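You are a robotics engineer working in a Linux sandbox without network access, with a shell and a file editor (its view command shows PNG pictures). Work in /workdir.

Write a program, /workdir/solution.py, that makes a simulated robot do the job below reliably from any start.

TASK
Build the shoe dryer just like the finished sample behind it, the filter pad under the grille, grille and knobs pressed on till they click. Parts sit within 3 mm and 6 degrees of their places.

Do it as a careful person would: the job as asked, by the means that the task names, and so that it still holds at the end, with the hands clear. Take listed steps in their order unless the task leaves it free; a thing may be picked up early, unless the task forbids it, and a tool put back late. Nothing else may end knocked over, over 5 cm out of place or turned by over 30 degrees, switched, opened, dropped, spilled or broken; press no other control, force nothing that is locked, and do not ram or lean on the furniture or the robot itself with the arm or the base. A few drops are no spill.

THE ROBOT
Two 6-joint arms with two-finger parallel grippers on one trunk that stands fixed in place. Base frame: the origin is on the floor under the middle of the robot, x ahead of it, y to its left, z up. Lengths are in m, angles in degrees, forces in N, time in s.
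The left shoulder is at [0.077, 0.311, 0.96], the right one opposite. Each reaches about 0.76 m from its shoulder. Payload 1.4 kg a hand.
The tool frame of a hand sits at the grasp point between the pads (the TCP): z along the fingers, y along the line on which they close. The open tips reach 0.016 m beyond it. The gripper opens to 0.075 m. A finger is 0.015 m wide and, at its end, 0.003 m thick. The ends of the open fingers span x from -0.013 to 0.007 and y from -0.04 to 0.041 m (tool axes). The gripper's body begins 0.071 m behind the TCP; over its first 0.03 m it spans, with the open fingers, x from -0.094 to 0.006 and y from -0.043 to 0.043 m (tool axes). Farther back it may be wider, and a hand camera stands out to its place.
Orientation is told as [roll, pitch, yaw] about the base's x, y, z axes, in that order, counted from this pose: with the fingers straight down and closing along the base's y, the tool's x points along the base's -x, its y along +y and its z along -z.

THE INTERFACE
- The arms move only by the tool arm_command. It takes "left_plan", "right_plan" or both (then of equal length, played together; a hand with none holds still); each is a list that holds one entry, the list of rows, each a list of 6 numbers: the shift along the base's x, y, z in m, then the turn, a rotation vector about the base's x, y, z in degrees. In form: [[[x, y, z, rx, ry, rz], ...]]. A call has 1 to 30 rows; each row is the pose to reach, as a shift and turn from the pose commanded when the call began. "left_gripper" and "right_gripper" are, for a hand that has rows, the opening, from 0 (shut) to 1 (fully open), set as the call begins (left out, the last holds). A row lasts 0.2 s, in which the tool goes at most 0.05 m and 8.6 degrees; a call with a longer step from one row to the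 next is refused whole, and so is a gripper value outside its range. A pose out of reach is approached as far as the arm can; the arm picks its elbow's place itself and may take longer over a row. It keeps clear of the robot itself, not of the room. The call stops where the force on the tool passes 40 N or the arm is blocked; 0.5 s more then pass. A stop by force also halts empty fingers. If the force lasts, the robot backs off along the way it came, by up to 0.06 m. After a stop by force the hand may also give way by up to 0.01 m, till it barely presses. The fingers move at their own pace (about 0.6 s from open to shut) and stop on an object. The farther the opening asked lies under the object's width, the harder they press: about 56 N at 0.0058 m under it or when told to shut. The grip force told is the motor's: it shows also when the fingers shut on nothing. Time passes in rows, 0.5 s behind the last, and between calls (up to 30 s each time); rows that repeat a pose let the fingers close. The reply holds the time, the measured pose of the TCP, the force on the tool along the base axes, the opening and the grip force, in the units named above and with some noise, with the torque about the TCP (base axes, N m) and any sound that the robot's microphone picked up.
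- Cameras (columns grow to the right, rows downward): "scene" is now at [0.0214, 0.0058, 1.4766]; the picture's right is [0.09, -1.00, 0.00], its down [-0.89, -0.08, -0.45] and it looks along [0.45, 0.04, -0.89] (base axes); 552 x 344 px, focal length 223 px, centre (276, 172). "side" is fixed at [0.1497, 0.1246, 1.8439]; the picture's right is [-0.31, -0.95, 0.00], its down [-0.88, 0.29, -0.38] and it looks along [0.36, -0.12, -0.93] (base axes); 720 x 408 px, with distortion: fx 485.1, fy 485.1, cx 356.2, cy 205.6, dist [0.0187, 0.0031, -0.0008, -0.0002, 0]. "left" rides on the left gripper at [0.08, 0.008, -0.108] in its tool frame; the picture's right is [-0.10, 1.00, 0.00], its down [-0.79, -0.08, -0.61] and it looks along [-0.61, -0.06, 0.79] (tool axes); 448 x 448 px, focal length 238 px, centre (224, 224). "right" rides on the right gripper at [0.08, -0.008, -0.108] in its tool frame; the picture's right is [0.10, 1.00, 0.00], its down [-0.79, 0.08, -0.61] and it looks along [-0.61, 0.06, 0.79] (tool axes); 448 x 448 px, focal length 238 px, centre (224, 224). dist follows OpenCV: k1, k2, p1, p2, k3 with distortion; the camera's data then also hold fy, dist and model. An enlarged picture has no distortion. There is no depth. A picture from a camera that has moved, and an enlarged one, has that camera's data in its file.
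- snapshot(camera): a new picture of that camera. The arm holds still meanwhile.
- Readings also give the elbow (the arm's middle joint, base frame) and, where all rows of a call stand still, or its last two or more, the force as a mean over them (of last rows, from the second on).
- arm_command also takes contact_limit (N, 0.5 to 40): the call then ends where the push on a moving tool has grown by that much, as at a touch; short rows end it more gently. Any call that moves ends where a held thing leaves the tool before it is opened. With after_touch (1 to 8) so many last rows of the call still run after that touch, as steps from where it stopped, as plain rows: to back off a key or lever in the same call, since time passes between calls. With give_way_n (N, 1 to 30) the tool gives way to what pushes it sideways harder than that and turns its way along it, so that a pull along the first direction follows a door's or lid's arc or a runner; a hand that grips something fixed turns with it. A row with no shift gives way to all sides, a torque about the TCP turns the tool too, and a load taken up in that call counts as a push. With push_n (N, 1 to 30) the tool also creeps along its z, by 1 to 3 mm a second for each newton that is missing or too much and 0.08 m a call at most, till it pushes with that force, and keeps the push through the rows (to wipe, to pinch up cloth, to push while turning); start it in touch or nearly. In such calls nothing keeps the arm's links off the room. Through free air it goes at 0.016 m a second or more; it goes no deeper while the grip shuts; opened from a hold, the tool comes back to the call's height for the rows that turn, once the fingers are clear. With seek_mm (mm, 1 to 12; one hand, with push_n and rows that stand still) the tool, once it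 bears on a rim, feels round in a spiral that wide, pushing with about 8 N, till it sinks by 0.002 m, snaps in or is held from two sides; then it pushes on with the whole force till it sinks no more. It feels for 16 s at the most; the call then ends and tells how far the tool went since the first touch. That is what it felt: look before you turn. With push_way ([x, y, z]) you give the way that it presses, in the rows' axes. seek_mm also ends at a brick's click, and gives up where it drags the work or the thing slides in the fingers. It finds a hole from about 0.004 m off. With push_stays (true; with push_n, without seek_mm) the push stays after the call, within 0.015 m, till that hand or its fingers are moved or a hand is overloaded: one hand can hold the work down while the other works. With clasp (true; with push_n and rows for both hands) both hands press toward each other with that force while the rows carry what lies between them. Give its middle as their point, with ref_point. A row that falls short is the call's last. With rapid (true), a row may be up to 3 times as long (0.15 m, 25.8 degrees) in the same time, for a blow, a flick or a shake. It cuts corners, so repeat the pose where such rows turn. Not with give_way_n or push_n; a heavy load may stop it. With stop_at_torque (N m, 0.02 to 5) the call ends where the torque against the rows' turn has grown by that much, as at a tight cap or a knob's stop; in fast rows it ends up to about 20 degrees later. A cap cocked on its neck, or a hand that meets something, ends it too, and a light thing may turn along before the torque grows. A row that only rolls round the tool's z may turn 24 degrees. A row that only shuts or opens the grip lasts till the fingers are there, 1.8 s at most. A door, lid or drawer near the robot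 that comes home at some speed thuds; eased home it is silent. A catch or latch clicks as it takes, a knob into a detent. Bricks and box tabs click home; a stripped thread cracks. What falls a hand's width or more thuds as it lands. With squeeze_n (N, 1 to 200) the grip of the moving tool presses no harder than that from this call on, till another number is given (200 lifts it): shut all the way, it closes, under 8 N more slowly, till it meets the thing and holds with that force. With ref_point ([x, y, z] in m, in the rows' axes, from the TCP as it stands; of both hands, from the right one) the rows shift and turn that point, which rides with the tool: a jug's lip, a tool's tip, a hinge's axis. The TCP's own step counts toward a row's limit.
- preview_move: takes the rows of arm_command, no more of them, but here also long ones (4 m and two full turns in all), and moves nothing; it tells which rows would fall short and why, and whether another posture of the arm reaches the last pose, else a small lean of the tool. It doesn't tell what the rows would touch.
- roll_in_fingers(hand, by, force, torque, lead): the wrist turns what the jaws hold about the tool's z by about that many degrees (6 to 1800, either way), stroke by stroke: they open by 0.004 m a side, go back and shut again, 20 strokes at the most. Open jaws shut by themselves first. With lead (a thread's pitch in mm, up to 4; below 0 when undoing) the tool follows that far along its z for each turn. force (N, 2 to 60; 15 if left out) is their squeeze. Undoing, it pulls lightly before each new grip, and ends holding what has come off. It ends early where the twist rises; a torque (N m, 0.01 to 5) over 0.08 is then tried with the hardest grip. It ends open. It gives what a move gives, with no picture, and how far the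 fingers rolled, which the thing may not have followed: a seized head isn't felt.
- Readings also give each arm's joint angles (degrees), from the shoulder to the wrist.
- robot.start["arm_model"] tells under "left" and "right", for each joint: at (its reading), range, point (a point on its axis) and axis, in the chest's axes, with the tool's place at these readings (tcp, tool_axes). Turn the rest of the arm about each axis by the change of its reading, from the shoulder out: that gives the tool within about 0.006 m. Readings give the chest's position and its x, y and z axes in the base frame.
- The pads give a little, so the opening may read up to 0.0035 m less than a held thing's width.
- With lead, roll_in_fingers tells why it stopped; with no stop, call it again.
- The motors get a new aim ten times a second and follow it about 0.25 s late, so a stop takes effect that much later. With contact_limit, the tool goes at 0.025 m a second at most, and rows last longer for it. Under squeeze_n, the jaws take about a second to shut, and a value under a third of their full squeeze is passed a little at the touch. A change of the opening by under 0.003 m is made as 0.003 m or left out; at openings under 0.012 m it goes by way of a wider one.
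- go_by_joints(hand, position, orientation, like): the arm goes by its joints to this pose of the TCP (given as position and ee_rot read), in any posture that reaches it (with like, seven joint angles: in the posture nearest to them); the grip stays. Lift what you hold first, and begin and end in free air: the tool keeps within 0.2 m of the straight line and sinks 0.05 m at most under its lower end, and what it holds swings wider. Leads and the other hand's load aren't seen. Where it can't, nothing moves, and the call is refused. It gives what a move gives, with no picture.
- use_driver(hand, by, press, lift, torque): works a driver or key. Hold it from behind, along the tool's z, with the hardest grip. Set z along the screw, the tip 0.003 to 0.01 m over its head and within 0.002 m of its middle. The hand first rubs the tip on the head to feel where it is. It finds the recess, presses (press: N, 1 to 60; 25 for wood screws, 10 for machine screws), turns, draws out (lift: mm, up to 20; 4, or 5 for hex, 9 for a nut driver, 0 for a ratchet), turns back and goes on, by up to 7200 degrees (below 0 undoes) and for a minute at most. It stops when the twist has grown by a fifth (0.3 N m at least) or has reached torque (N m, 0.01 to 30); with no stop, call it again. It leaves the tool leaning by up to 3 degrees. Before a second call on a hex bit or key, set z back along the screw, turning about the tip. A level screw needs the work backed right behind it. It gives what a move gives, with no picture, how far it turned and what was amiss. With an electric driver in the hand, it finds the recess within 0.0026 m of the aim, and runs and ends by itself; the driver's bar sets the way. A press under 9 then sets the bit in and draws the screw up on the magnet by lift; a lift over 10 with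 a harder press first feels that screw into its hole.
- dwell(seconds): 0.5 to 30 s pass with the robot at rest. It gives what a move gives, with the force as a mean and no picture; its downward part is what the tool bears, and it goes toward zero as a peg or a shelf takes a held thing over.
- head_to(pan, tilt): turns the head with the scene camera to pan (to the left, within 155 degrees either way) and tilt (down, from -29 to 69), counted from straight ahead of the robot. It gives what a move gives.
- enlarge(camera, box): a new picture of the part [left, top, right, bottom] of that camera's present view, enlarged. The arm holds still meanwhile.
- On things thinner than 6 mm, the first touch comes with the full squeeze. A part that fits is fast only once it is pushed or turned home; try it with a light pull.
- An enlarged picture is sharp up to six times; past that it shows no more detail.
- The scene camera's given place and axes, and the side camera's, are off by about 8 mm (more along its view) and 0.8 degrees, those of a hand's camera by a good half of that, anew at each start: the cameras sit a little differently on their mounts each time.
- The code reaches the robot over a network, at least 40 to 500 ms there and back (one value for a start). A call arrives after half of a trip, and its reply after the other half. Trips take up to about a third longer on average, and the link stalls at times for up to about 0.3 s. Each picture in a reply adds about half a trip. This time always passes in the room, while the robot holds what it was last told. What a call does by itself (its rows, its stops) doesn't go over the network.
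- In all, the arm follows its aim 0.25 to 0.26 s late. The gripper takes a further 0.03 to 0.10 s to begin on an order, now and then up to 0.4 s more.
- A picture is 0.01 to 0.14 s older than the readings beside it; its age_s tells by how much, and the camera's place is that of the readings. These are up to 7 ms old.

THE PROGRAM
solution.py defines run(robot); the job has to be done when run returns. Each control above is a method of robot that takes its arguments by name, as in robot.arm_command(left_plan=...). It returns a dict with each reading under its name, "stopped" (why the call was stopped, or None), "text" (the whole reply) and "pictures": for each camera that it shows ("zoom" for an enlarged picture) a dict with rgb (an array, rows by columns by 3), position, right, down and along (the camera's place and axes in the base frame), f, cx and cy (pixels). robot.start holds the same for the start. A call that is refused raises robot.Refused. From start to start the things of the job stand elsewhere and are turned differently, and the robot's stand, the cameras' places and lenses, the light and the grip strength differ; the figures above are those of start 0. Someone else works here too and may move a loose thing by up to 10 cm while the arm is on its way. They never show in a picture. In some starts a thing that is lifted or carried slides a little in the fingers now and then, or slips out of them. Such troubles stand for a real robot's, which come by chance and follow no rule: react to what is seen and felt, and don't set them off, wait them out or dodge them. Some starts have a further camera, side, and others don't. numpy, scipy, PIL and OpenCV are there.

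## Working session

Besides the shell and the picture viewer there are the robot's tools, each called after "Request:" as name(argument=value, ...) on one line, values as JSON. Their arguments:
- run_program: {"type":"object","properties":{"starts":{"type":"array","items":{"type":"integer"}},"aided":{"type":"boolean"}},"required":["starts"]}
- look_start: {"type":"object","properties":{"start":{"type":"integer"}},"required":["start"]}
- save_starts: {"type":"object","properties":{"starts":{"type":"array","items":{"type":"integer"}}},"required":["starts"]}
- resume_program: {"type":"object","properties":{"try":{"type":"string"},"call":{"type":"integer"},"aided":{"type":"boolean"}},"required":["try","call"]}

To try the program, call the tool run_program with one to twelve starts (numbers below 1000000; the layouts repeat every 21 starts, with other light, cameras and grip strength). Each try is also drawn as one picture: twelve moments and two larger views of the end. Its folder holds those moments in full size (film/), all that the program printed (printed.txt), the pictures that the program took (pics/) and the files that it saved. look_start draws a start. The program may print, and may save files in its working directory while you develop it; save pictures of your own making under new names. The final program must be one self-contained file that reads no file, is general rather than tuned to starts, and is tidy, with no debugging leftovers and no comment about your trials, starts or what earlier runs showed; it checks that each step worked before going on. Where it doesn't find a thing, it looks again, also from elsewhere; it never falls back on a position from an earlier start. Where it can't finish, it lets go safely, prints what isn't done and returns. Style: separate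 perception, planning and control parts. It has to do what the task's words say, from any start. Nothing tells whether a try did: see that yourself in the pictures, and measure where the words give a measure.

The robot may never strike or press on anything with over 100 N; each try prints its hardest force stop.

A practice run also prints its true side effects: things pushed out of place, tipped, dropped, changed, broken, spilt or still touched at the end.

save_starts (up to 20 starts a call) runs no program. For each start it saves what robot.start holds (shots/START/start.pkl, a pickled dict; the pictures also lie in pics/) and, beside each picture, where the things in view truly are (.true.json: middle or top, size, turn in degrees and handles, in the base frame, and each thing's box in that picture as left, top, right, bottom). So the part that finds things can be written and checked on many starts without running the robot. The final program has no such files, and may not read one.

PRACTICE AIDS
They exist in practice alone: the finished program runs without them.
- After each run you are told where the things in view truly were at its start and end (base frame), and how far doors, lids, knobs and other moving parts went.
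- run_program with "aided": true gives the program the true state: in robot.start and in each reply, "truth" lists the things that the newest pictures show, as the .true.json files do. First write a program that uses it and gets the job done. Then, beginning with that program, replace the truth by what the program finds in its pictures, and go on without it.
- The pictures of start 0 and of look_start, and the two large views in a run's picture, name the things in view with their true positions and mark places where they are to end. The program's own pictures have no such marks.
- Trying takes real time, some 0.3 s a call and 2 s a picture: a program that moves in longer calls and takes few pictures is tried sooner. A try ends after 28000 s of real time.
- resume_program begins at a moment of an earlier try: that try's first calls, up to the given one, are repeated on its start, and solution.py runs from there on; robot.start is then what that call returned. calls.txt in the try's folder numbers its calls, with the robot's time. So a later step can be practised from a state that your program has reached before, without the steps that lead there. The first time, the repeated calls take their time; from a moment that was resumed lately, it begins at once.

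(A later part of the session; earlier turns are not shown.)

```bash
        self.follow_base(view, robot)
        for part in list(scene.parts):
            others = robot + scene.things([part])
            if visible_share(part.kind.shape, part.T, view, others) < 0.4:
                continue
            if part in scene.loose:
                finding = locate(part.kind, [part.T], view, 0.005, ON_A_TOP, others, best=1)
                if finding.score > 0.55:
                    part.T = finding.T if norm(difference(part.T, finding.T)[:3]) > 0.002 else part.T
                else:
                    scene.remove(part)
            elif colour_agreement(part.kind, part.T, view, others) < 0.1:
                scene.remove(part)
        self.search(view, robot)

    def follow_base(self, view, robot):
        scene = self.scene
        others = robot + scene.things()[1:]
        base = locate(DRYER_BASE, [scene.base], view, 0.01, spread([5, 5, 0.1], [0.05, 0.05, 3]), others, best=1)
        if base.fit is None or base.fit.quality < 0.5:
            turned = scene.base @ rot(2, np.arange(-30, 31, 5) * DEG)
            wide = locate(DRYER_BASE, turned, view, 0.12, spread([9, 9, 0.1], [0.05, 0.05, 5]), robot)
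            base = wide if wide.score > max(base.score + 0.1, 0.55) else Finding(DRYER_BASE, scene.base)
        if norm(apply(base.T, BASE.points) - apply(scene.base, BASE.points)).max() > 0.002:
            for seat in scene.seats:
                if seat.part:
                    seat.part.T = base.T @ inv(scene.base) @ seat.part.T
            scene.base = base.T

    def search(self, view, robot):
        scene = self.scene
        if scene.missing():
            known = robot + scene.things()
            covered = silhouette(view, [thing for thing in known if thing[0] is not BASE] + self.phantoms)
            free = level_mask(view, scene.base, *np.ptp(WORK_AREA, axis=0)[:2] / MM + [60, 100], -BASE_HEIGHT, y=45)
            free &= ~grown(covered, 2)
            found = find_parts(view, scene.missing(), free, scene.base, known)
            scene.parts += [Part(finding.kind, finding.T) for finding in found]

    def search_by_hand(self, hand):
        view = self.cameras[hand].whole()
        self.search(view, self.own_fingers(hand, view))

    def calibrate(self, hand):
        """Learns about an arm's errors from one view of the base. Tells whether the base was seen well."""
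        model, scene, camera = self.models[hand], self.scene, self.cameras[hand]
        view = camera.whole()
        others = self.own_fingers(hand, view) + scene.things()[1:]
        unsure = np.sqrt(np.diag(model.doubt(model.joints_at(view.T), scene.base)))
        guesses = scene.base @ rot(2, np.array([0, -0.7, 0.7, -1.5, 1.5, -2.5, 2.5]) * unsure[5])
        base = locate(DRYER_BASE, guesses, view, min(3 * norm(unsure[:3]), 0.08), 2 * unsure.reshape(2, 3).max(1).repeat(3), others, level=False)
        if base.fit is None or base.fit.quality < 0.7 or base.fit.count < 60:
            return False
        model.learn(model.joints_at(view.T), scene.base, inv(view.T) @ base.T, base.fit.information)
        camera.balance(view, base.T, others)
        return True

    def part_on_table(self, hand, part, reach):
        """Where a part stands, as that arm has to take it; None if it isn't seen there."""
        kind = part.kind
        view = self.cameras[hand].close(kind.shape, part.T, reach + 0.008)
        others = self.own_fingers(hand, view) + self.scene.things([part])
        upright = part.T[2, 2] > 0.99
        guesses = [part.T]
        if reach > 0.01 and not (kind.turns > 2 and upright):
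            guesses += [moved(part.T, np.r_[0, 0, 0, 0, 0, turn * DEG]) for turn in (-12, 12)]
        sigma = spread([2.5, 2.5, 1.2], [0.6, 0.6, 4])
        finding = locate(kind, guesses, view, reach, sigma, others, best=1)
        return finding.T if finding.score > 0.55 else None

    def hold_of(self, hand, kind, hold, turns=(0,)):
        """A held part's pose in the tool's frame, given what it's believed to be; None if it isn't seen."""
        model = self.models[hand]
        tool = model.tool(self.link.joints(hand))
        view = self.cameras[hand].close(kind.shape, tool @ hold, 0.018)
        tool = view.T @ inv(model.mount)
        finding = find_held(kind, tool, hold, [view], self.own_fingers(hand, view), turns)
        return inv(tool) @ finding.T if finding else None

    def at_seat(self, hand, kind, seat, hold=None, T=None, learn=False):
        """Measures a part near its seat with the hand's and the head's camera.

        The part is either held (`hold`) or stands free near T. Returns its pose, the pose it is to have and its
        hold, or None if it isn't seen.
        """
        model, scene, camera = self.models[hand], self.scene, self.cameras[hand]
        goal, held = scene.base @ seat.place, hold is not None
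        whole = camera.whole()
        q = model.joints_at(whole.T)
        T = model.tool(q) @ hold if held else T
        near, above = camera.close(kind.shape, T, 0.016), self.head.close(kind.shape, T, 0.04)
        things = scene.things([part for part in scene.parts if part.T is T])[1:]

        others = self.own_fingers(hand, whole) + things + [(kind.shape, T)]
        base = fit_shape(BASE, scene.base, 2 * model.doubt(q, scene.base), [whole, near], others, reaches=(7, 5, 4, 3, 2, 1.5))
        if base.quality > 0.5:
            if learn:
                model.learn(q, scene.base, inv(whole.T) @ base.T, base.information)
            near.T = scene.base @ inv(base.T) @ near.T
        tool = near.T @ inv(model.mount)
        T = tool @ hold if held else T
        arm = self.own_fingers(hand, near) + self.arm_things(hand)[3:-1]
        base = fit_shape(BASE, scene.base, spread(0.5, 0.05), [above], arm + things + [(kind.shape, T)], reaches=(3, 2, 1.5))
        if base.quality > 0.5:
            above.T = scene.base @ inv(base.T) @ above.T

        views, others = [near, above], arm + things + [(BASE, scene.base)]
        if seat.under and seat.under.kind.colour == "grey":
            duct = seat.under.part
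            rest = [thing for thing in others if thing[1] is not duct.T] + [(kind.shape, T)]
            fit = fit_shape(duct.kind.shape, scene.base @ seat.under.place, spread([0.5, 0.5, 0.3], 0.7), views, rest,
                            duct.kind.colour, reaches=reaches_for(near, T, 0.002))
            goal = fit.T @ inv(seat.under.place) @ seat.place if fit.quality > 0.4 else goal
        finding = find_held(kind, tool, hold, views, others) if held else find_standing(kind, T, views, others)
        if not finding:
            return None
        goal = max(goal @ kind.twins, key=lambda twin: np.trace(twin[:3, :3].T @ finding.T[:3, :3]))
        return finding.T, goal, inv(tool) @ finding.T


E
python3 - <<'E'
p='/workdir/src/d_finding.py';s=open(p).read()
a=s.index('def find_parts')
s=s[:a]+'''def find_parts(view, wanted, free, base, known):
    """Finds parts of the wanted kinds where the mask `free` allows. `known` holds (shape, pose) pairs."""
    found, free = [], free.copy()
    table, on_base = base[2, 3] - BASE_HEIGHT * MM, silhouette(view, [(BASE, base)])
    for colour in COLOURS:
        kinds = [kind for kind in dict.fromkeys(wanted) if kind.colour == colour]
        needed, good = sum(kind in kinds for kind in wanted), 0
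        for pixel in seeds(view, colour, free, pixel_scale(view, 0.014, table), 3 * needed + 10 if kinds else 0):
            others = known + [(f.kind.shape, f.T) for f in found]
            best = Finding(None, None)
            levels = (table, base[2, 3]) if on_base[pixel[::-1]] else (table,)
            for fallen, level in itertools.product((False, True), levels):
                for kind in kinds if best.score < 0.8 else ():
                    for rest in kind.rests[1:] if fallen else kind.rests[:1]:
                        poses = resting_poses(kind, rest, pixel, level, view)
                        finding = locate(kind, poses, view, kind.shape.radius * 0.8 + 5 * MM, ON_A_TOP, others)
                        over_base = abs(middle_of(kind.shape, inv(base) @ finding.T)[:2] / BASE.high[:2]).max() < 1
                        finding.score -= 0.08 * fallen + 0.1 * over_base + (over_base == (level == table))
                        best = max(best, finding, key=lambda f: f.score)
            if best.score > 0.58:
                found.append(best)
                free &= ~grown(silhouette(view, [(best.kind.shape, best.T)]), 2)
                good += best.score > 0.75
            if good >= needed:
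                break
    found.sort(key=lambda f: -f.score)
    return [f for k, f in enumerate(found) if sum(g.kind is f.kind for g in found[:k]) < wanted.count(f.kind)]


def best_fit(kind, guesses, covariance, views, others, slack):
    """The best of the fits from each guess, as seen in the first view."""
    best = Finding(kind, guesses[0])
    for T in guesses:
        fit = fit_shape(kind.shape, T, covariance, views, others, kind.colour, reaches=reaches_for(views[0], T, slack))
        score = 0.7 * fit.quality + 0.3 * colour_agreement(kind, fit.T, views[0], others)
        best = max(best, Finding(kind, fit.T, score, fit), key=lambda f: f.score)
    return best


def find_held(kind, tool, hold, views, others, turns=(0,)):
    """A part in the fingers. It may have slid between them, or turned upright by one of `turns` (degrees)."""
    def doubt(slide, swing):
        lever = adjoint(inv(hold) @ shift(z=PINCH))
        return lever @ np.diag(spread([slide, 1, slide], [0.8, swing, 0.8 + 5 * (len(turns) > 1)]) ** 2) @ lever.T

    T = tool @ hold
    best = best_fit(kind, [T], doubt(2, 2), views, others, 0.003)
    if best.score < 0.75 or len(turns) > 1:
        pinch = tool @ shift(z=PINCH)
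        swung = [moved(pinch, np.r_[0, 0, 0, 0, 0, turn * DEG]) @ rot(1, swing * DEG) @ inv(pinch) @ T
                 for turn in turns for swing in range(-28, 29, 7)]
        starts = scan(kind, swung, views[0], 0.014, others, level=False)
        wide = best_fit(kind, starts, doubt(5, 6) + np.diag(spread(0, 3 * (len(turns) > 1)) ** 2), views, others, 0.004) if starts else best
        best = wide if wide.score > best.score + 0.06 else best
    return best if best.score > 0.45 else None


def find_standing(kind, T, views, others):
    best = best_fit(kind, [T], spread(2, 2.5), views, others, 0.004)
    return best if best.score > 0.45 else None


'''
open(p,'w').write(s)
p='/workdir/src/a_geometry.py';s=open(p).read()
s=s.replace('''def difference(A, B):''','''def adjoint(T):
    """Matrix that carries a small twist from the frame T to the outer frame."""
    turn = T[:3, :3]
    return np.block([[turn, np.cross(T[:3, 3], turn.T).T], [np.zeros((3, 3)), turn]])


def difference(A, B):''')
open(p,'w').write(s)
p='/workdir/src/b_robot.py';s=open(p).read()
s=s.replace('''    def joints(self, T):''','''    @property
    def mount(self):
        """The camera's pose in the tool's frame."""
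        return self.lens @ twist(self.errors[15:])

    def joints_at(self, camera):
        return self.joints(camera @ inv(self.mount))

    def joints(self, T):''')
s=s.replace('''        q = true - self.bias(true - self.errors[:6], self.errors)
        q[..., 2] -= true[..., 2] < -74 * DEG
        return q''','''        q = true - self.bias(true - self.errors[:6], self.errors)
        q[..., 2] = np.where(true[..., 2] < STRAIGHT + 2 * DEG, STRAIGHT, q[..., 2])
        return q''')
s=s.replace("TOOL_DOWN = rot(1, np.pi)\n","TOOL_DOWN = rot(1, np.pi)\nSTRAIGHT = -np.arctan2(FOREARM[0], FOREARM[2])   # the elbow's angle in a stretched arm\n")
s=s.replace("elbow = bend - np.arctan2(FOREARM[0], FOREARM[2])","elbow = bend + STRAIGHT")
open(p,'w').write(s)
p='/workdir/src/b_scene.py';s=open(p).read()
s=s.replace('''    T: np.ndarray
    misses: int = 0   # how often it has escaped the fingers or failed to go home
''','''    T: np.ndarray
''')
s=s.replace('''

@dataclass
class Scene:''','''FINISHED = Shape(sharp=[cuboid(250, 124, -BASE_HEIGHT, 20), cuboid(230, 50, 20, 150, y=20)])
WORK_AREA = rect(1.16, 0.48, -BASE_HEIGHT * MM)   # in the base's frame


@dataclass
class Scene:''')
s=s.replace('''    spots: list = field(default_factory=list)    # places on the table that are known to bear a part
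''','''    spots: list = field(default_factory=list)    # places on the table that are known to bear a part
    misses: Counter = field(default_factory=Counter)   # failed moves, for each kind
''')
s=s.replace('''    def missing(self):''','''    def remove(self, part):
        self.parts.remove(part)
        for seat in self.seats:
            if seat.part is part:
                seat.part = None

    def missing(self):''')
open(p,'w').write(s)
p='/workdir/src/g_planning.py';s=open(p).read()
s=s.replace("and seat.ready and part.misses < MOST_MISSES]","and seat.ready]\n        parts = parts if scene.misses[seat.kind] < MOST_MISSES else []")
s=s.replace("MOST_MISSES = 6","MOST_MISSES = 10")
a=s.index('def parked');b=s.index('def way_length')
s=s[:a]+'''def parked(model, outward=75, lean=-5):
    """Joint angles of an arm that is folded up and swung aside."""
    return np.array([np.clip(model.ahead / DEG + model.side * outward, -140, 140), lean, -5 - lean, 80, 0, 0]) * DEG


def hidden_by_arm(model, q, points, eye):
    things = model.things(q, FULL_OPENING)
    return np.any([hidden(apply(inv(T), points), (inv(T) @ eye)[:3, 3], shape) for shape, T in things], axis=0)


def out_of_sight(model, points, eye, swings=(75, 95)):
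    """The parked pose in which an arm hides the fewest of the points from the eye."""
    poses = [parked(model, outward, lean) for lean in (-5, 15, 30) for outward in swings]
    return min(poses, key=lambda q: hidden_by_arm(model, q, points, eye).sum())


def viewpoints(model, target, obstacles, most):
    """Joint angles, as varied as can be, from which the hand's camera sees a point from a safe distance."""
    x, y = target[:2] - shoulder_of(model.side)[:2, 3]
    for distances in ((0.24, 0.3), (0.38, 0.46)):
        cameras = [shift(*target) @ rot(2, np.arctan2(y, x) + around * DEG) @ rot(1, np.pi - slant * DEG) @ shift(z=-distance)
                   @ rot(2, (90 + roll) * DEG) @ rot(0, -12 * DEG)
                   for around in range(-60, 61, 20) for slant in (25, 40, 55) for distance in distances for roll in (-35, 0, 35)]
        q = model.joints_at(np.array(cameras))
        q = q[model.slack(q) > 12 * DEG]
        spheres = np.concatenate([carried(model.tool(q), hand_spheres(FULL_OPENING)), model.link_spheres(q)], -2)
        q = q[obstacles.gaps(spheres).min(1) > 0.05]
        if len(q) >= most:
            break
    chosen = [q[norm(q - q.mean(0)).argmin()]] if len(q) else []
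    while 0 < len(chosen) < min(most, len(q)):
        chosen.append(q[norm(q[:, None] - chosen).min(1).argmax()])
    return chosen


def levelled(kind, T, level):
    """The nearest pose to T in which a part rests on a level top."""
    ups = np.array([(rest @ twin)[2, :3] for rest in kind.rests for twin in kind.twins]) @ T[:3, :3].T
    T = moved(T, np.r_[0, 0, 0, turn_between(ups[ups[:, 2].argmax()], UP)])
    return shift(z=level - apply(T, kind.shape.points)[:, 2].min()) @ T


def laden(kind, hold, opening):
    """Spheres of a hand with a part in it."""
    skin = apply(hold, kind.shape.skin)
    return np.vstack([hand_spheres(opening), np.c_[skin, np.zeros(len(skin))]])


'''+s[b:]
open(p,'w').write(s)
E
cat > src/h_control.py <<'E'
# ======================================================================================================
# Control
# ======================================================================================================


class Setback(Exception):
    """A step didn't work out. The builder looks at the table anew and goes on from there."""


class Arm:
    """Moves one arm to true poses. Its joints stick, so exact moves begin with a fading shake (`settle`)."""

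    SHAKE = np.outer([1.3, -1.15, 1, -0.85, 0.7, -0.55, 0.4, -0.25, 0, 0], [0.45, 0.7, 0.7, 0.8, 0.8, 0.8]) * DEG
    LIMITS = np.array([[-147, -87, -72, -88, -88, -118], [147, 117, 84, 88, 88, 118]]) * DEG

    def __init__(self, link, hand, model):
        self.link, self.hand, self.model = link, hand, model
        self.command = link.tool(hand)   # as it would be read
        self.clicked = False

    @property
    def q(self):
        return solve(self.model.side, self.command)

    @property
    def aim(self):
        return self.model.tool(self.q)

    @property
    def tool(self):
        return self.model.tool(self.link.joints(self.hand))

    @property
    def opening(self):
        return self.link.opening(self.hand)

    @property
    def push(self):
        return self.link.reply[self.hand + "_ft_force"][2]

    def send(self, qs, **options):
        poses = chain(self.model.side, np.clip(qs, *self.LIMITS))[-1]
        for first in range(0, len(poses), 30):
            rows = [(difference(self.command, T) / spread(1000, 1)).tolist() for T in poses[first:first + 30]]
            reply = self.link.call("arm_command", **{self.hand + "_plan": [rows]}, **options)
            self.command = poses[first:first + 30][-1]
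            self.clicked |= bool(re.search(r"heard:.*(snap|click)", reply["text"]))
            if reply["stopped"]:
                self.command = self.link.tool(self.hand)
                raise Setback(reply["stopped"])

    def follow(self, path, pace=0.03):
        """Goes through joint angles, easing in and out, by at most `pace` a row."""
        path, rows = np.vstack([self.q, path]), []
        for start, end in zip(path, path[1:]):
            dense = np.linspace(start, end, 40)
            tools = self.model.tool(dense)
            turns = Rotation.from_matrix(tools[1:, :3, :3] @ tools[:-1, :3, :3].swapaxes(1, 2)).magnitude()
            effort = np.r_[0, np.cumsum(np.maximum(norm(np.diff(tools[:, :3, 3], axis=0)) / pace, turns / (6.5 * DEG)) + 1e-9)]
            count = int(np.ceil(effort[-1]))
            steps = np.r_[0.5, np.ones(count - 1), 0.5, 0.2]
            marks = np.cumsum(steps) / steps.sum() * effort[-1]
            rows.append(start + np.interp(marks, effort, np.linspace(0, 1, 40))[:, None] * (end - start))
        self.send(np.vstack(rows))

    def glide(self, T, pace=0.008):
        """Goes to a true pose in a straight line."""
        start = self.aim
        step = difference(start, T)
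        count = int(max(norm(step[:3]) / pace, norm(step[3:]) / (3 * DEG))) + 1
        self.send(self.model.joints(np.array([moved(start, step * min(k / count, 1)) for k in range(1, count + 2)])))

    def settle(self):
        """Shakes the friction out of the joints; where the arm then rests counts as commanded."""
        self.send(self.q + self.SHAKE)
        self.command = self.link.tool(self.hand)

    def open(self, width):
        self.send([self.q] * 2, **{self.hand + "_gripper": float(min(width / FULL_OPENING, 1))})

    def shut(self, squeeze):
        self.send([self.q] * 6, squeeze_n=squeeze, **{self.hand + "_gripper": 0.0})


@dataclass
class Load:
    """A part in a hand."""
    arm: Arm
    kind: Kind
    hold: np.ndarray   # its pose in the tool's frame
    width: float

    def check(self):
        if self.arm.opening < 0.6 * self.width - 0.002:
            raise Setback(f"the {self.kind.name} has left the fingers")


class Builder:
    def __init__(self, robot):
        self.link = Link(robot)
        self.eyes = Eyes(self.link)
        self.arms = {hand: Arm(self.link, hand, model) for hand, model in self.eyes.models.items()}
        self.rests = {hand: parked(model) for hand, model in self.eyes.models.items()}
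        self.working, self.load, self.unseen = [], None, []

    @property
    def scene(self):
        return self.eyes.scene

    # ---- getting about

    def obstacles(self, arm):
        other = [thing for hand in SIDES if hand != arm.hand for thing in self.eyes.arm_things(hand)]
        return Obstacles.of(self.scene, more=other)

    def travel(self, arm, q):
        if abs(q - arm.q).max() < 1.5 * DEG:
            return
        load = self.load if self.load and self.load.arm is arm else None
        body = laden(load.kind, load.hold, arm.opening) if load else hand_spheres(arm.opening)
        path = route(arm.model, arm.q, q, body, self.obstacles(arm)) if self.scene else [arm.q, q]
        if path is None:
            raise Setback("no clear way for the arm")
        arm.follow(path[1:], 0.028 if load else 0.038)
        if load:
            load.check()

    def park(self):
        for hand, arm in self.arms.items():
            self.travel(arm, self.rests[hand])

    # ---- getting to know the table

    def prepare(self):
        self.park()
        pan, tilt = self.link.reply["head pan, tilt"]
        for turn in (0, 0, 35, -35, 70, -70):
            if turn:
                self.eyes.aim_head(pan + turn, tilt)
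            if self.eyes.discover():
                break
        else:
            raise Setback("the base and its sample aren't in sight")
        for hand, arm in self.arms.items():
            self.rests[hand] = out_of_sight(arm.model, self.work_points(), self.eyes.head_pose)
        self.park()
        self.eyes.survey()
        self.look_past_arms()
        for arm in self.arms.values():
            if self.calibrate(arm):
                self.working.append(arm)
        self.look_by_hand()
        self.scene.spots = table_spots(self.scene)

    def work_points(self):
        x, y = np.mgrid[-0.5:0.51:0.025, -0.2:0.21:0.025].reshape(2, -1)
        return apply(self.scene.base, np.c_[x, y, np.full(len(x), -0.04)])

    def calibrate(self, arm):
        seen = 0
        for q in viewpoints(arm.model, self.scene.base[:3, 3], self.obstacles(arm), 11):
            if seen < 7:
                self.travel(arm, q)
                arm.settle()
                seen += self.eyes.calibrate(arm.hand)
        self.park()
        return seen >= 3

    def look_past_arms(self):
        """Looks for missing parts where the parked arms hide the table."""
        points, eye = self.work_points(), self.eyes.head_pose
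        for arm in self.arms.values():
            behind = points[hidden_by_arm(arm.model, arm.q, points, eye)]
            if self.scene.missing() and len(behind):
                self.travel(arm, out_of_sight(arm.model, behind, eye, swings=(95, 40, 0, -30)))
                self.eyes.survey()
                self.park()

    def look_by_hand(self):
        """Looks for missing parts with the hands' cameras."""
        for x, y in itertools.product((0, -0.2, 0.2, -0.4, 0.4), (0.12, -0.1)):
            target = apply(self.scene.base, np.array([[x, y, -0.04]]))[0]
            for arm in sorted(self.working, key=lambda arm: norm(shoulder_of(arm.model.side)[:3, 3] - target))[:1]:
                for q in viewpoints(arm.model, target, self.obstacles(arm), 2) if self.scene.missing() else ():
                    self.travel(arm, q)
                    self.eyes.search_by_hand(arm.hand)
                self.park()

    # ---- handling one part

    def pick(self, arm, move):
        part, kind, scene = move.part, move.part.kind, self.scene
        opening = opening_for(move.width, PICK_GAP)
        gap = (opening - move.width) / 2
        arm.open(opening)
        self.travel(arm, arm.model.joints(backed_off(kind, part.T, part.T @ move.grasp)))
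        arm.settle()
        self.confirm(arm, part, 0.015)

        # With little room beside the fingers, they are lined up just over the part first.
        over = shift(z=0.013 if gap < 0.005 else 0)
        tolerance = np.array([0.0025, min(0.0025, gap / 3), 0.002])
        aim = over @ part.T @ move.grasp
        for attempt in range(6):
            arm.glide(aim)
            self.confirm(arm, part, 0.006)
            error = difference(arm.tool, over @ part.T @ move.grasp)
            if (abs(error[:3] @ aim[:3, :3]) < tolerance * (1 + attempt / 5)).all() and norm(error[3:]) < 4 * DEG:
                break
            aim = moved(aim, error)
            if norm(error[:2]) > 0.002 or gap < 0.005:
                arm.glide(backed_off(kind, part.T, aim), 0.015)
                arm.settle()
        else:
            raise Setback(f"the fingers don't get round the {kind.name}")
        if gap < 0.005:
            arm.glide(inv(over) @ aim, 0.004)

        hold = inv(arm.tool) @ part.T
        arm.shut(kind.squeeze)
        least = 0.4 * move.width if move.skewed else move.width - 0.006
        if not least < arm.opening < move.width + 0.004:
            if arm.opening < 0.005:
                self.eyes.phantoms += [(kind.shape, part.T)] * any(T is part.T for T in self.unseen)
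            raise Setback(f"the {kind.name} isn't in the fingers as planned")
        scene.remove(part)
        self.load = load = Load(arm, kind, squared(hold, move.grasp, move.skewed), arm.opening)
        sunk = max(scene.base[2, 3] - part.T[2, 3], 0) * (abs((inv(scene.base) @ part.T)[:2, 3] / BASE.high[:2]).max() < 1)
        arm.glide(shift(z=LIFT + sunk) @ arm.aim)
        load.check()
        hold = self.eyes.hold_of(arm.hand, kind, load.hold, range(-45, 46, 9) if move.skewed else (0,))
        load.hold = load.hold if hold is None else hold

    def confirm(self, arm, part, reach):
        """Updates a part's pose from the hand's camera. One that only the head can see is taken on its word."""
        T = self.eyes.part_on_table(arm.hand, part, reach)
        if T is None and any(norm(difference(part.T, earlier)[:3]) < 0.006 for earlier in self.unseen):
            self.unseen.append(part.T)
        elif T is None:
            self.unseen.append(part.T)
            raise Setback(f"the {part.kind.name} isn't where it was")
        else:
            step, part.T = difference(part.T, T), T
            if norm(step[:3]) > 0.012 or norm(step[3:]) > 20 * DEG:
                raise Setback(f"the {part.kind.name} stands otherwise than planned")

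    def put_down(self, place):
        """Stands the load on the table, with the tool posed about as for `place`."""
        load, scene = self.load, self.scene
        arm, kind = load.arm, load.kind
        T = levelled(kind, place, scene.level)
        self.travel(arm, arm.model.joints(shift(z=LIFT) @ T @ inv(load.hold)))
        arm.settle()
        hold = self.eyes.hold_of(arm.hand, kind, load.hold)
        load.check()
        load.hold = load.hold if hold is None else hold
        T = levelled(kind, arm.tool @ load.hold, scene.level)
        arm.glide(shift(z=0.008) @ T @ inv(load.hold))
        arm.glide(shift(z=-0.007) @ T @ inv(load.hold), 0.004)
        self.release(levelled(kind, arm.tool @ load.hold, scene.level), PICK_GAP)

    def release(self, T, gap):
        load, arm = self.load, self.load.arm
        part = Part(load.kind, T)
        arm.open(opening_for(load.width + 0.001, gap))
        self.load = None
        self.scene.parts.append(part)
        arm.glide(backed_off(load.kind, T, arm.aim), 0.008)
        return part

    def sight(self, seat, learn=False):
        """The load's pose and the pose that it is to have in the seat."""
        load = self.load
        load.check()
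        seen = self.eyes.at_seat(load.arm.hand, load.kind, seat, hold=load.hold, learn=learn)
        if seen is None:
            raise Setback(f"the {load.kind.name} can't be made out in the fingers")
        T, goal, load.hold = seen
        return T, goal

    def line_up(self, seat, offset):
        """Brings the load just over its seat's rim, the same way each time, till the cameras find it in line.

        Returns how high over its seat it then is.
        """
        arm, kind = self.load.arm, self.load.kind
        arm.settle()
        T, goal = self.sight(seat, learn=True)
        over = shift(*offset, kind.entry + 0.004)
        aim = over @ goal @ inv(T) @ arm.tool
        for attempt in range(7):
            if arm.model.slack(arm.model.joints(aim)) < -3 * DEG:
                break
            arm.glide(shift(z=0.018) @ aim, 0.012)
            arm.settle()
            arm.glide(aim, 0.005)
            T, goal = self.sight(seat)
            error = difference(T, over @ goal)
            error[5] *= kind.turns <= 2
            askew = norm(error[3:]) > (1.3 + 0.3 * attempt) * DEG
            if norm(error[:2]) < (0.45 + 0.1 * attempt) * MM and abs(error[2]) < 0.003 and not askew:
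                return T[2, 3] - goal[2, 3]
            error[3:] *= askew or attempt == 0
            aim = moved(T, error) @ inv(T) @ aim
        raise Setback(f"the {kind.name} can't be lined up with its seat")

    def lower(self, height):
        """Lowers the load into its seat and presses as hard as it takes. Tells whether it went all the way."""
        arm, kind = self.load.arm, self.load.kind
        top, start, way = arm.aim, arm.tool[2, 3], height - kind.drop
        arm.clicked = False
        if kind.drop:
            arm.glide(shift(z=-way - 0.002) @ top, 0.004)
            return start - arm.tool[2, 3] > way - 0.004
        for beyond in (0.01, 0.022, 0.035, 0.048, 0.06, 0.07, 0.08, 0.09, 0.1, 0.11):
            arm.glide(shift(z=-way - beyond) @ top, 0.004)
            left = way - (start - arm.tool[2, 3])
            stuck_on_rim = left > kind.entry - 0.003 > 0 and beyond > 0.02
            done = arm.clicked if kind.clicks else left < 0.0015
            if done or stuck_on_rim or arm.push > (34 if kind.clicks else 16):
                break
        arm.glide(shift(z=arm.tool[2, 3] - start - 0.005) @ top, 0.015)
        return done or not (kind.clicks or stuck_on_rim)

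    def insert(self, seat, place):
        load, scene = self.load, self.scene
        arm, kind = load.arm, load.kind
        self.travel(arm, arm.model.joints(shift(z=kind.entry + LIFT - kind.drop) @ place @ inv(load.hold)))
        for offset in np.array([(0, 0), (0, 0), (1, 0), (-1, 0), (0, 1), (0, -1)]) * 1.2 * MM:
            went_in = self.lower(self.line_up(seat, offset))
            T, goal = self.sight(seat)
            if went_in and is_near(shift(z=-kind.drop) @ T, goal, 0.003 + kind.drop / 3, 5):
                break
            arm.glide(shift(z=goal[2, 3] + kind.entry + 0.02 - T[2, 3]) @ arm.aim)
        else:
            raise Setback(f"the {kind.name} doesn't go home")
        part = self.release(goal, RELEASE_GAP)
        seen = self.eyes.at_seat(arm.hand, kind, seat, T=part.T)
        if seen and not is_near(seen[0], seen[1], 0.0028, 5.5, kind.turns > 2) and not kind.clicks:
            part.T = seen[0]
            raise Setback(f"the {kind.name} doesn't sit right")
        seat.part = part

    def carry_out(self, move):
        arm = self.working[move.arm]
        self.pick(arm, move)
        if move.seat:
            self.insert(move.seat, move.place)
        else:
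            self.put_down(move.place @ move.grasp @ self.load.hold)

    def recover(self):
        """Gets the hands empty and clear after a setback."""
        load = self.load
        if load and load.arm.opening > 0.6 * load.width - 0.002:
            load.arm.glide(shift(z=LIFT) @ load.arm.aim)
            self.put_down(resting_place(self.scene, load.arm.model, load.kind, load.hold, load.width, load.arm.tool))
        self.load = None
        for hand, arm in self.arms.items():
            if arm.aim[2, 3] < self.scene.level + 0.2:
                arm.open(arm.opening + 0.012)
                arm.glide(shift(*0.04 * unit(np.array(UP) - arm.aim[:3, 2])) @ arm.aim)

    # ---- the whole job

    def build(self):
        self.prepare()
        fruitless = 0
        for _ in range(60):
            if not self.scene.open_seats or not self.working or fruitless == 2:
                return
            move = next_move(self.scene, [arm.model for arm in self.working])
            fruitless = 0 if move else fruitless + 1
            known = len(self.scene.missing())
            try:
                if move:
                    self.carry_out(move)
            except Setback as setback:
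                print(f"Trying again: {setback}.")
                self.scene.misses[move.part.kind] += 1
                self.recover()
            self.park()
            self.eyes.survey()
            if not move or len(self.scene.missing()) > known:
                self.look_past_arms()
                self.look_by_hand()

    def finish(self):
        """Lets go of what is still held, takes the hands away and tells what isn't done."""
        for step in (self.recover, self.park) if self.scene else ():
            try:
                step()
            except (Setback, self.link.robot.Refused) as problem:
                print(f"Could not clear the hands: {problem}.")
        if not self.scene:
            print("Not done: nothing is assembled.")
        elif self.scene.open_seats:
            print("Not done: " + ", ".join(seat.kind.name for seat in self.scene.open_seats) + ".")
        else:
            print("The shoe dryer is built.")


def run(robot):
    builder = Builder(robot)
    try:
        builder.build()
    except (Setback, robot.Refused) as problem:
        print(f"Stopping: {problem}.")
    finally:
        builder.finish()
E
python3 - <<'E'
p='/workdir/src/g_planning.py';s=open(p).read()
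s=s.replace('''def laden(''','''def squared(hold, grasp, skewed):
    """A part's pose in the tool's frame once the closing fingers have centred it and turned it square to them."""
    if skewed:
        return hold
    pinch = hold @ grasp @ shift(z=PINCH)
    centred = moved(pinch, np.r_[0, -pinch[1, 3], 0, turn_between(pinch[:3, 1], (0, 1, 0))])
    return centred @ inv(pinch) @ hold


def is_near(T, goal, length, degrees, round_part=False):
    step = difference(T, goal)
    return norm(step[:3]) < length and norm(step[3:6 - round_part]) < degrees * DEG


def resting_place(scene, model, kind, hold, width, tool):
    """The easiest place on the table to leave a part that is held in this way."""
    places = stages(scene, Part(kind, tool @ hold), kind.rests, None, 16, every_turn=True)
    grasp = (inv(hold)[None], np.array([width]), np.zeros(1))
    costs = grasp_costs(kind, places, [model], Obstacles.of(scene), grasp).ravel()
    costs += norm(places[:, :3, 3] - tool[:3, 3]) + 2 * (places[:, 2, 2] < 0.9)
    return places[costs.argmin()] if np.isfinite(costs).any() else None


def laden(''')
s=s.replace("def stages(scene, part, rests, avoid, most):","def stages(scene, part, rests, avoid, most, every_turn=False):")
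s=s.replace("turns = rot(2, np.arange(0, 360 / min(part.kind.turns, 2), 15 if part.kind.turns < 3 else 180) * DEG)","turns = rot(2, np.arange(0, 360 if every_turn or len(rests) > 1 else 360 / part.kind.turns, 15) * DEG)")
open(p,'w').write(s)
p='/workdir/src/a_geometry.py';s=open(p).read()
s=s.replace("import itertools\n","import itertools\nimport re\n")
open(p,'w').write(s)
E
cat > dev/debug.py <<'E'


# ---------------------------------------------------------------- development only
import time as _time, pickle as _pickle, traceback as _tb
np.set_printoptions(precision=1, suppress=True, linewidth=200)
_S = dict(truth=None, n=0, calls=0, b=None, t0=_time.time(), pics=[])
def _e(A, B): return difference(A, B) / spread(1, 1)
def _p(*a): print(f"[{_S['calls']}]", *a, flush=True)
def _wrap(owner, name):
    def deco(f):
        g = globals(); old = g[name] if owner is None else getattr(owner, name)
        new = lambda *a, **k: f(old, *a, **k)
        g.__setitem__(name, new) if owner is None else setattr(owner, name, new)
    return deco
def _draw(v, items, others=(), text='', size=448):
    k = size / v.rgb.shape[0]; im = cv2.resize(v.rgb, None, fx=k, fy=k, interpolation=cv2.INTER_AREA)
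    for (sh, T), col in zip(items, ((0, 255, 0), (255, 0, 255), (0, 255, 255))):
        for p in edge_points(sh, T, v, [o for o in others if o[0] is not sh or not np.allclose(o[1], T, atol=.02)], gap=5 / k, most=3000).pixels:
            cv2.circle(im, tuple(((p + .5) * k * 16 - 8).astype(int)), 12, col, -1, cv2.LINE_AA, 4)
    cv2.putText(im, text, (3, 14), 0, .5, (255, 255, 0)); return im
def _save(tag, ims):
    cv2.imwrite(f"d{_S['calls']:04d}_{tag}.jpg", np.hstack(ims)[..., ::-1], [cv2.IMWRITE_JPEG_QUALITY, 88])
def _true(kind, T):
    ts = [t for t in _S['truth'] or () if t['name'] == kind.name]
    if not ts: return ''
    c = middle_of(kind.shape, T); W = _S.get('W', np.eye(4)); c = apply(W, c[None])[0]
    t = min(ts, key=lambda t: norm(np.array(t['centre']) - c))
    return f"est-true {(c - t['centre']) * 1000} yaw {t['yaw']} tilt {t['tilt']}"
@_wrap(Link, 'call')
def _(old, self, control, **k):
    _S['calls'] += 1; r = old(self, control, **k)
    if r.get('truth'): _S['truth'] = r['truth']
    if control == 'arm_command':
        h = [l for l in r['text'].split('\n') if 'heard' in l]
        if h or r['stopped']: _p('   !!', h, r['stopped'])
    return r
@_wrap(Eyes, 'discover')
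def _(old, self):
    r = old(self)
    if r:
        B = self.scene.base; _p('base', B[:3, 3] * 1000, np.arctan2(B[1, 0], B[0, 0]) / DEG, [(s.kind.name[:5], round(s.place[0, 3] * 1000), round(s.place[0, 0])) for s in self.scene.seats[2:]], self.head.gains * 100)
    else: _p('discover failed')
    return r
@_wrap(Eyes, 'search')
def _(old, self, view, robot):
    before = list(self.scene.parts); miss = self.scene.missing(); old(self, view, robot)
    new = [p for p in self.scene.parts if p not in before]
    if miss:
        _p('search: missing', len(miss), 'found', [(p.kind.name, (p.T[:3, 3] * 1000).round().tolist(), round(p.T[2, 2], 1)) for p in new] if len(new) < 4 else len(new), 'still', [k.name for k in self.scene.missing()])
        im = view.rgb.copy()
        for p in self.scene.parts:
            for x in edge_points(p.kind.shape, p.T, view, gap=4).pixels: cv2.circle(im, tuple(x.round().astype(int)), 0, (0, 255, 0) if p in new else (255, 0, 255))
        _save('search', [im]); _pickle.dump((view.rgb, view.f, view.centre, view.T, self.scene.base, [(p.kind.name, p.T) for p in before], [k.name for k in miss]), open(f"s{_S['calls']:04d}.pkl", 'wb'))
    if 'W' not in _S and _S['truth'] and len(self.scene.parts) > 8:
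        A = np.array([middle_of(p.kind.shape, p.T) for p in self.scene.parts]); ts = _S['b'].link.robot.start['truth'] + _S['truth']
        Bm = np.array([min((t['centre'] for t in ts if t['name'] == p.kind.name), key=lambda c: norm(c - a), default=a) for p, a in zip(self.scene.parts, A)])
        x = least_squares(lambda x: (apply(twist(np.r_[x[:3], 0, 0, x[3]]), A) - Bm).ravel() * 1000, np.zeros(4), loss='soft_l1').x
        W = twist(np.r_[x[:3], 0, 0, x[3]]); B = W @ self.scene.base
        Bt = shift(*B[:2, 3].round(2), .79) @ rot(2, round(np.arctan2(B[1, 0], B[0, 0]) / DEG / 15) * 15 * DEG)
        _p('true base?', B[:3, 3] * 1000, _e(B, Bt)); _S['W'] = Bt @ inv(self.scene.base) if norm(_e(B, Bt)[:2]) < 2.5 else W
@_wrap(Builder, 'calibrate')
def _(old, self, arm):
    r = old(self, arm); m = arm.model
    if m.sightings: _p('calib', arm.hand, len(m.sightings), 'res', (np.array([untwist(a @ m.camera(q) @ s) for q, a, s, w in m.sightings]) / spread(1, 1)).std(0), m.errors / np.r_[[DEG] * 9, spread(1, 1), spread(1, 1)], self.eyes.cameras[arm.hand].gains * 100)
    return r
@_wrap(None, 'locate')
def _(old, kind, poses, view, reach, sigma, others=(), *a, **k):
    r = old(kind, poses, view, reach, sigma, others, *a, **k); _S['loc'] = (r, view, others); return r
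@_wrap(Eyes, 'calibrate')
def _(old, self, hand):
    r = old(self, hand); f, v, o = _S['loc']
    if not r: _p('  calib view failed', f.fit and (f.fit.quality, f.fit.count)); _save('calib', [_draw(v, [(BASE, f.T), (BASE, self.scene.base)], o)])
    return r
@_wrap(Eyes, 'part_on_table')
def _(old, self, hand, part, reach):
    r = old(self, hand, part, reach); f, v, o = _S['loc']
    _p(f'   look {f.score:.2f}', 'moved', _e(part.T, f.T), _true(part.kind, f.T), 'tool err', _e(_S['b'].arms[hand].tool, f.T @ _S['move'].grasp) if reach < .01 else '')
    _save('look', [_draw(v, [(part.kind.shape, f.T)], o, f'{f.score:.2f}')]); return r
@_wrap(None, 'best_fit')
def _(old, kind, guesses, cov, views, others, slack):
    r = old(kind, guesses, cov, views, others, slack); _S.setdefault('bf', []).append((r, views, others)); return r
def _last(kind, T, tag):
    L = _S.pop('bf'); f, views, o = next((x for x in L if T is not None and np.allclose(x[0].T, T)), L[0])
    _save(tag, [_draw(v, [(kind.shape, f.T), (BASE, _S['b'].scene.base)], o + [(kind.shape, f.T)], f'{f.score:.2f}') for v in views])
    return '/'.join(f'{x[0].score:.2f}' for x in L)
@_wrap(Eyes, 'hold_of')
def _(old, self, hand, kind, hold, *a):
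    r = old(self, hand, kind, hold, *a); pin = inv(hold) @ shift(z=PINCH)
    _p('   hold', _last(kind, None, 'hold'), r is not None and _e(hold @ pin, r @ pin), 'w', self.link.opening(hand)); return r
@_wrap(Eyes, 'at_seat')
def _(old, self, hand, kind, seat, hold=None, T=None, learn=False):
    r = old(self, hand, kind, seat, hold, T, learn); sc = _last(kind, r and r[0], 'seat')
    pin = inv(hold) @ shift(z=PINCH) if hold is not None else None
    _p('   seat' if hold is not None else '   left', sc, r and _e(r[1], r[0]), 'dhold', r and hold is not None and _e(hold @ pin, r[2] @ pin)[[0, 1, 2, 4]], r and _true(kind, r[0])); return r
@_wrap(Builder, 'lower')
def _(old, self, height):
    arm = self.load.arm; T0 = arm.tool; g = arm.glide; log = []
    def glide(T, *a):
        g(T, *a); log.append(f"{(T0[2, 3] - T[2, 3]) * 1000:.0f}:{(T0[2, 3] - arm.tool[2, 3]) * 1000:.1f}/{arm.push:.0f}N")
    arm.glide = glide
    try: r = old(self, height)
    finally: del arm.glide
    _p(f'   lower {height * 1000:.1f}', *log, r, _e(T0, arm.tool)[:2]); return r
@_wrap(Builder, 'carry_out')
def _(old, self, m):
    _S['move'] = m; tl = lambda T: round(np.degrees(np.arccos(-T[2, 2])) * (1 if T[2, 0] <= 0 else -1))
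    _p(f"== {m.part.kind.name} {self.working[m.arm].hand} {'seat' if m.seat else 'table'}{' skewed' * m.skewed} cost {m.cost:.1f} w {m.width * 1000:.0f} tilt {tl(m.part.T @ m.grasp)}>{tl(m.place @ m.grasp)} from {m.part.T[:3, 3] * 1000} to {m.place[:3, 3] * 1000} t={self.link.reply['t']:.0f} real={_time.time() - _S['t0']:.0f}")
    return old(self, m)
@_wrap(Builder, 'build')
def _(old, self):
    _S['b'] = self
    try: return old(self)
    except Exception: _tb.print_exc(); print(_tb.format_exc()); raise
    finally: _p(f"end t={self.link.reply['t']:.0f} real={_time.time() - _S['t0']:.0f}")
E
cat > dev/build.sh <<'E'
#!/bin/bash
# build.sh [clean]  -> /workdir/solution.py
cd /workdir
cat src/[a-z]_*.py > solution.py
[ "$1" = clean ] || cat dev/debug.py >> solution.py
[ -n "$2" ] && cat "$2" >> solution.py
python3 -c "import solution" && wc -l solution.py
E
chmod +x dev/build.sh; dev/build.sh
```

```text
2153 solution.py
```

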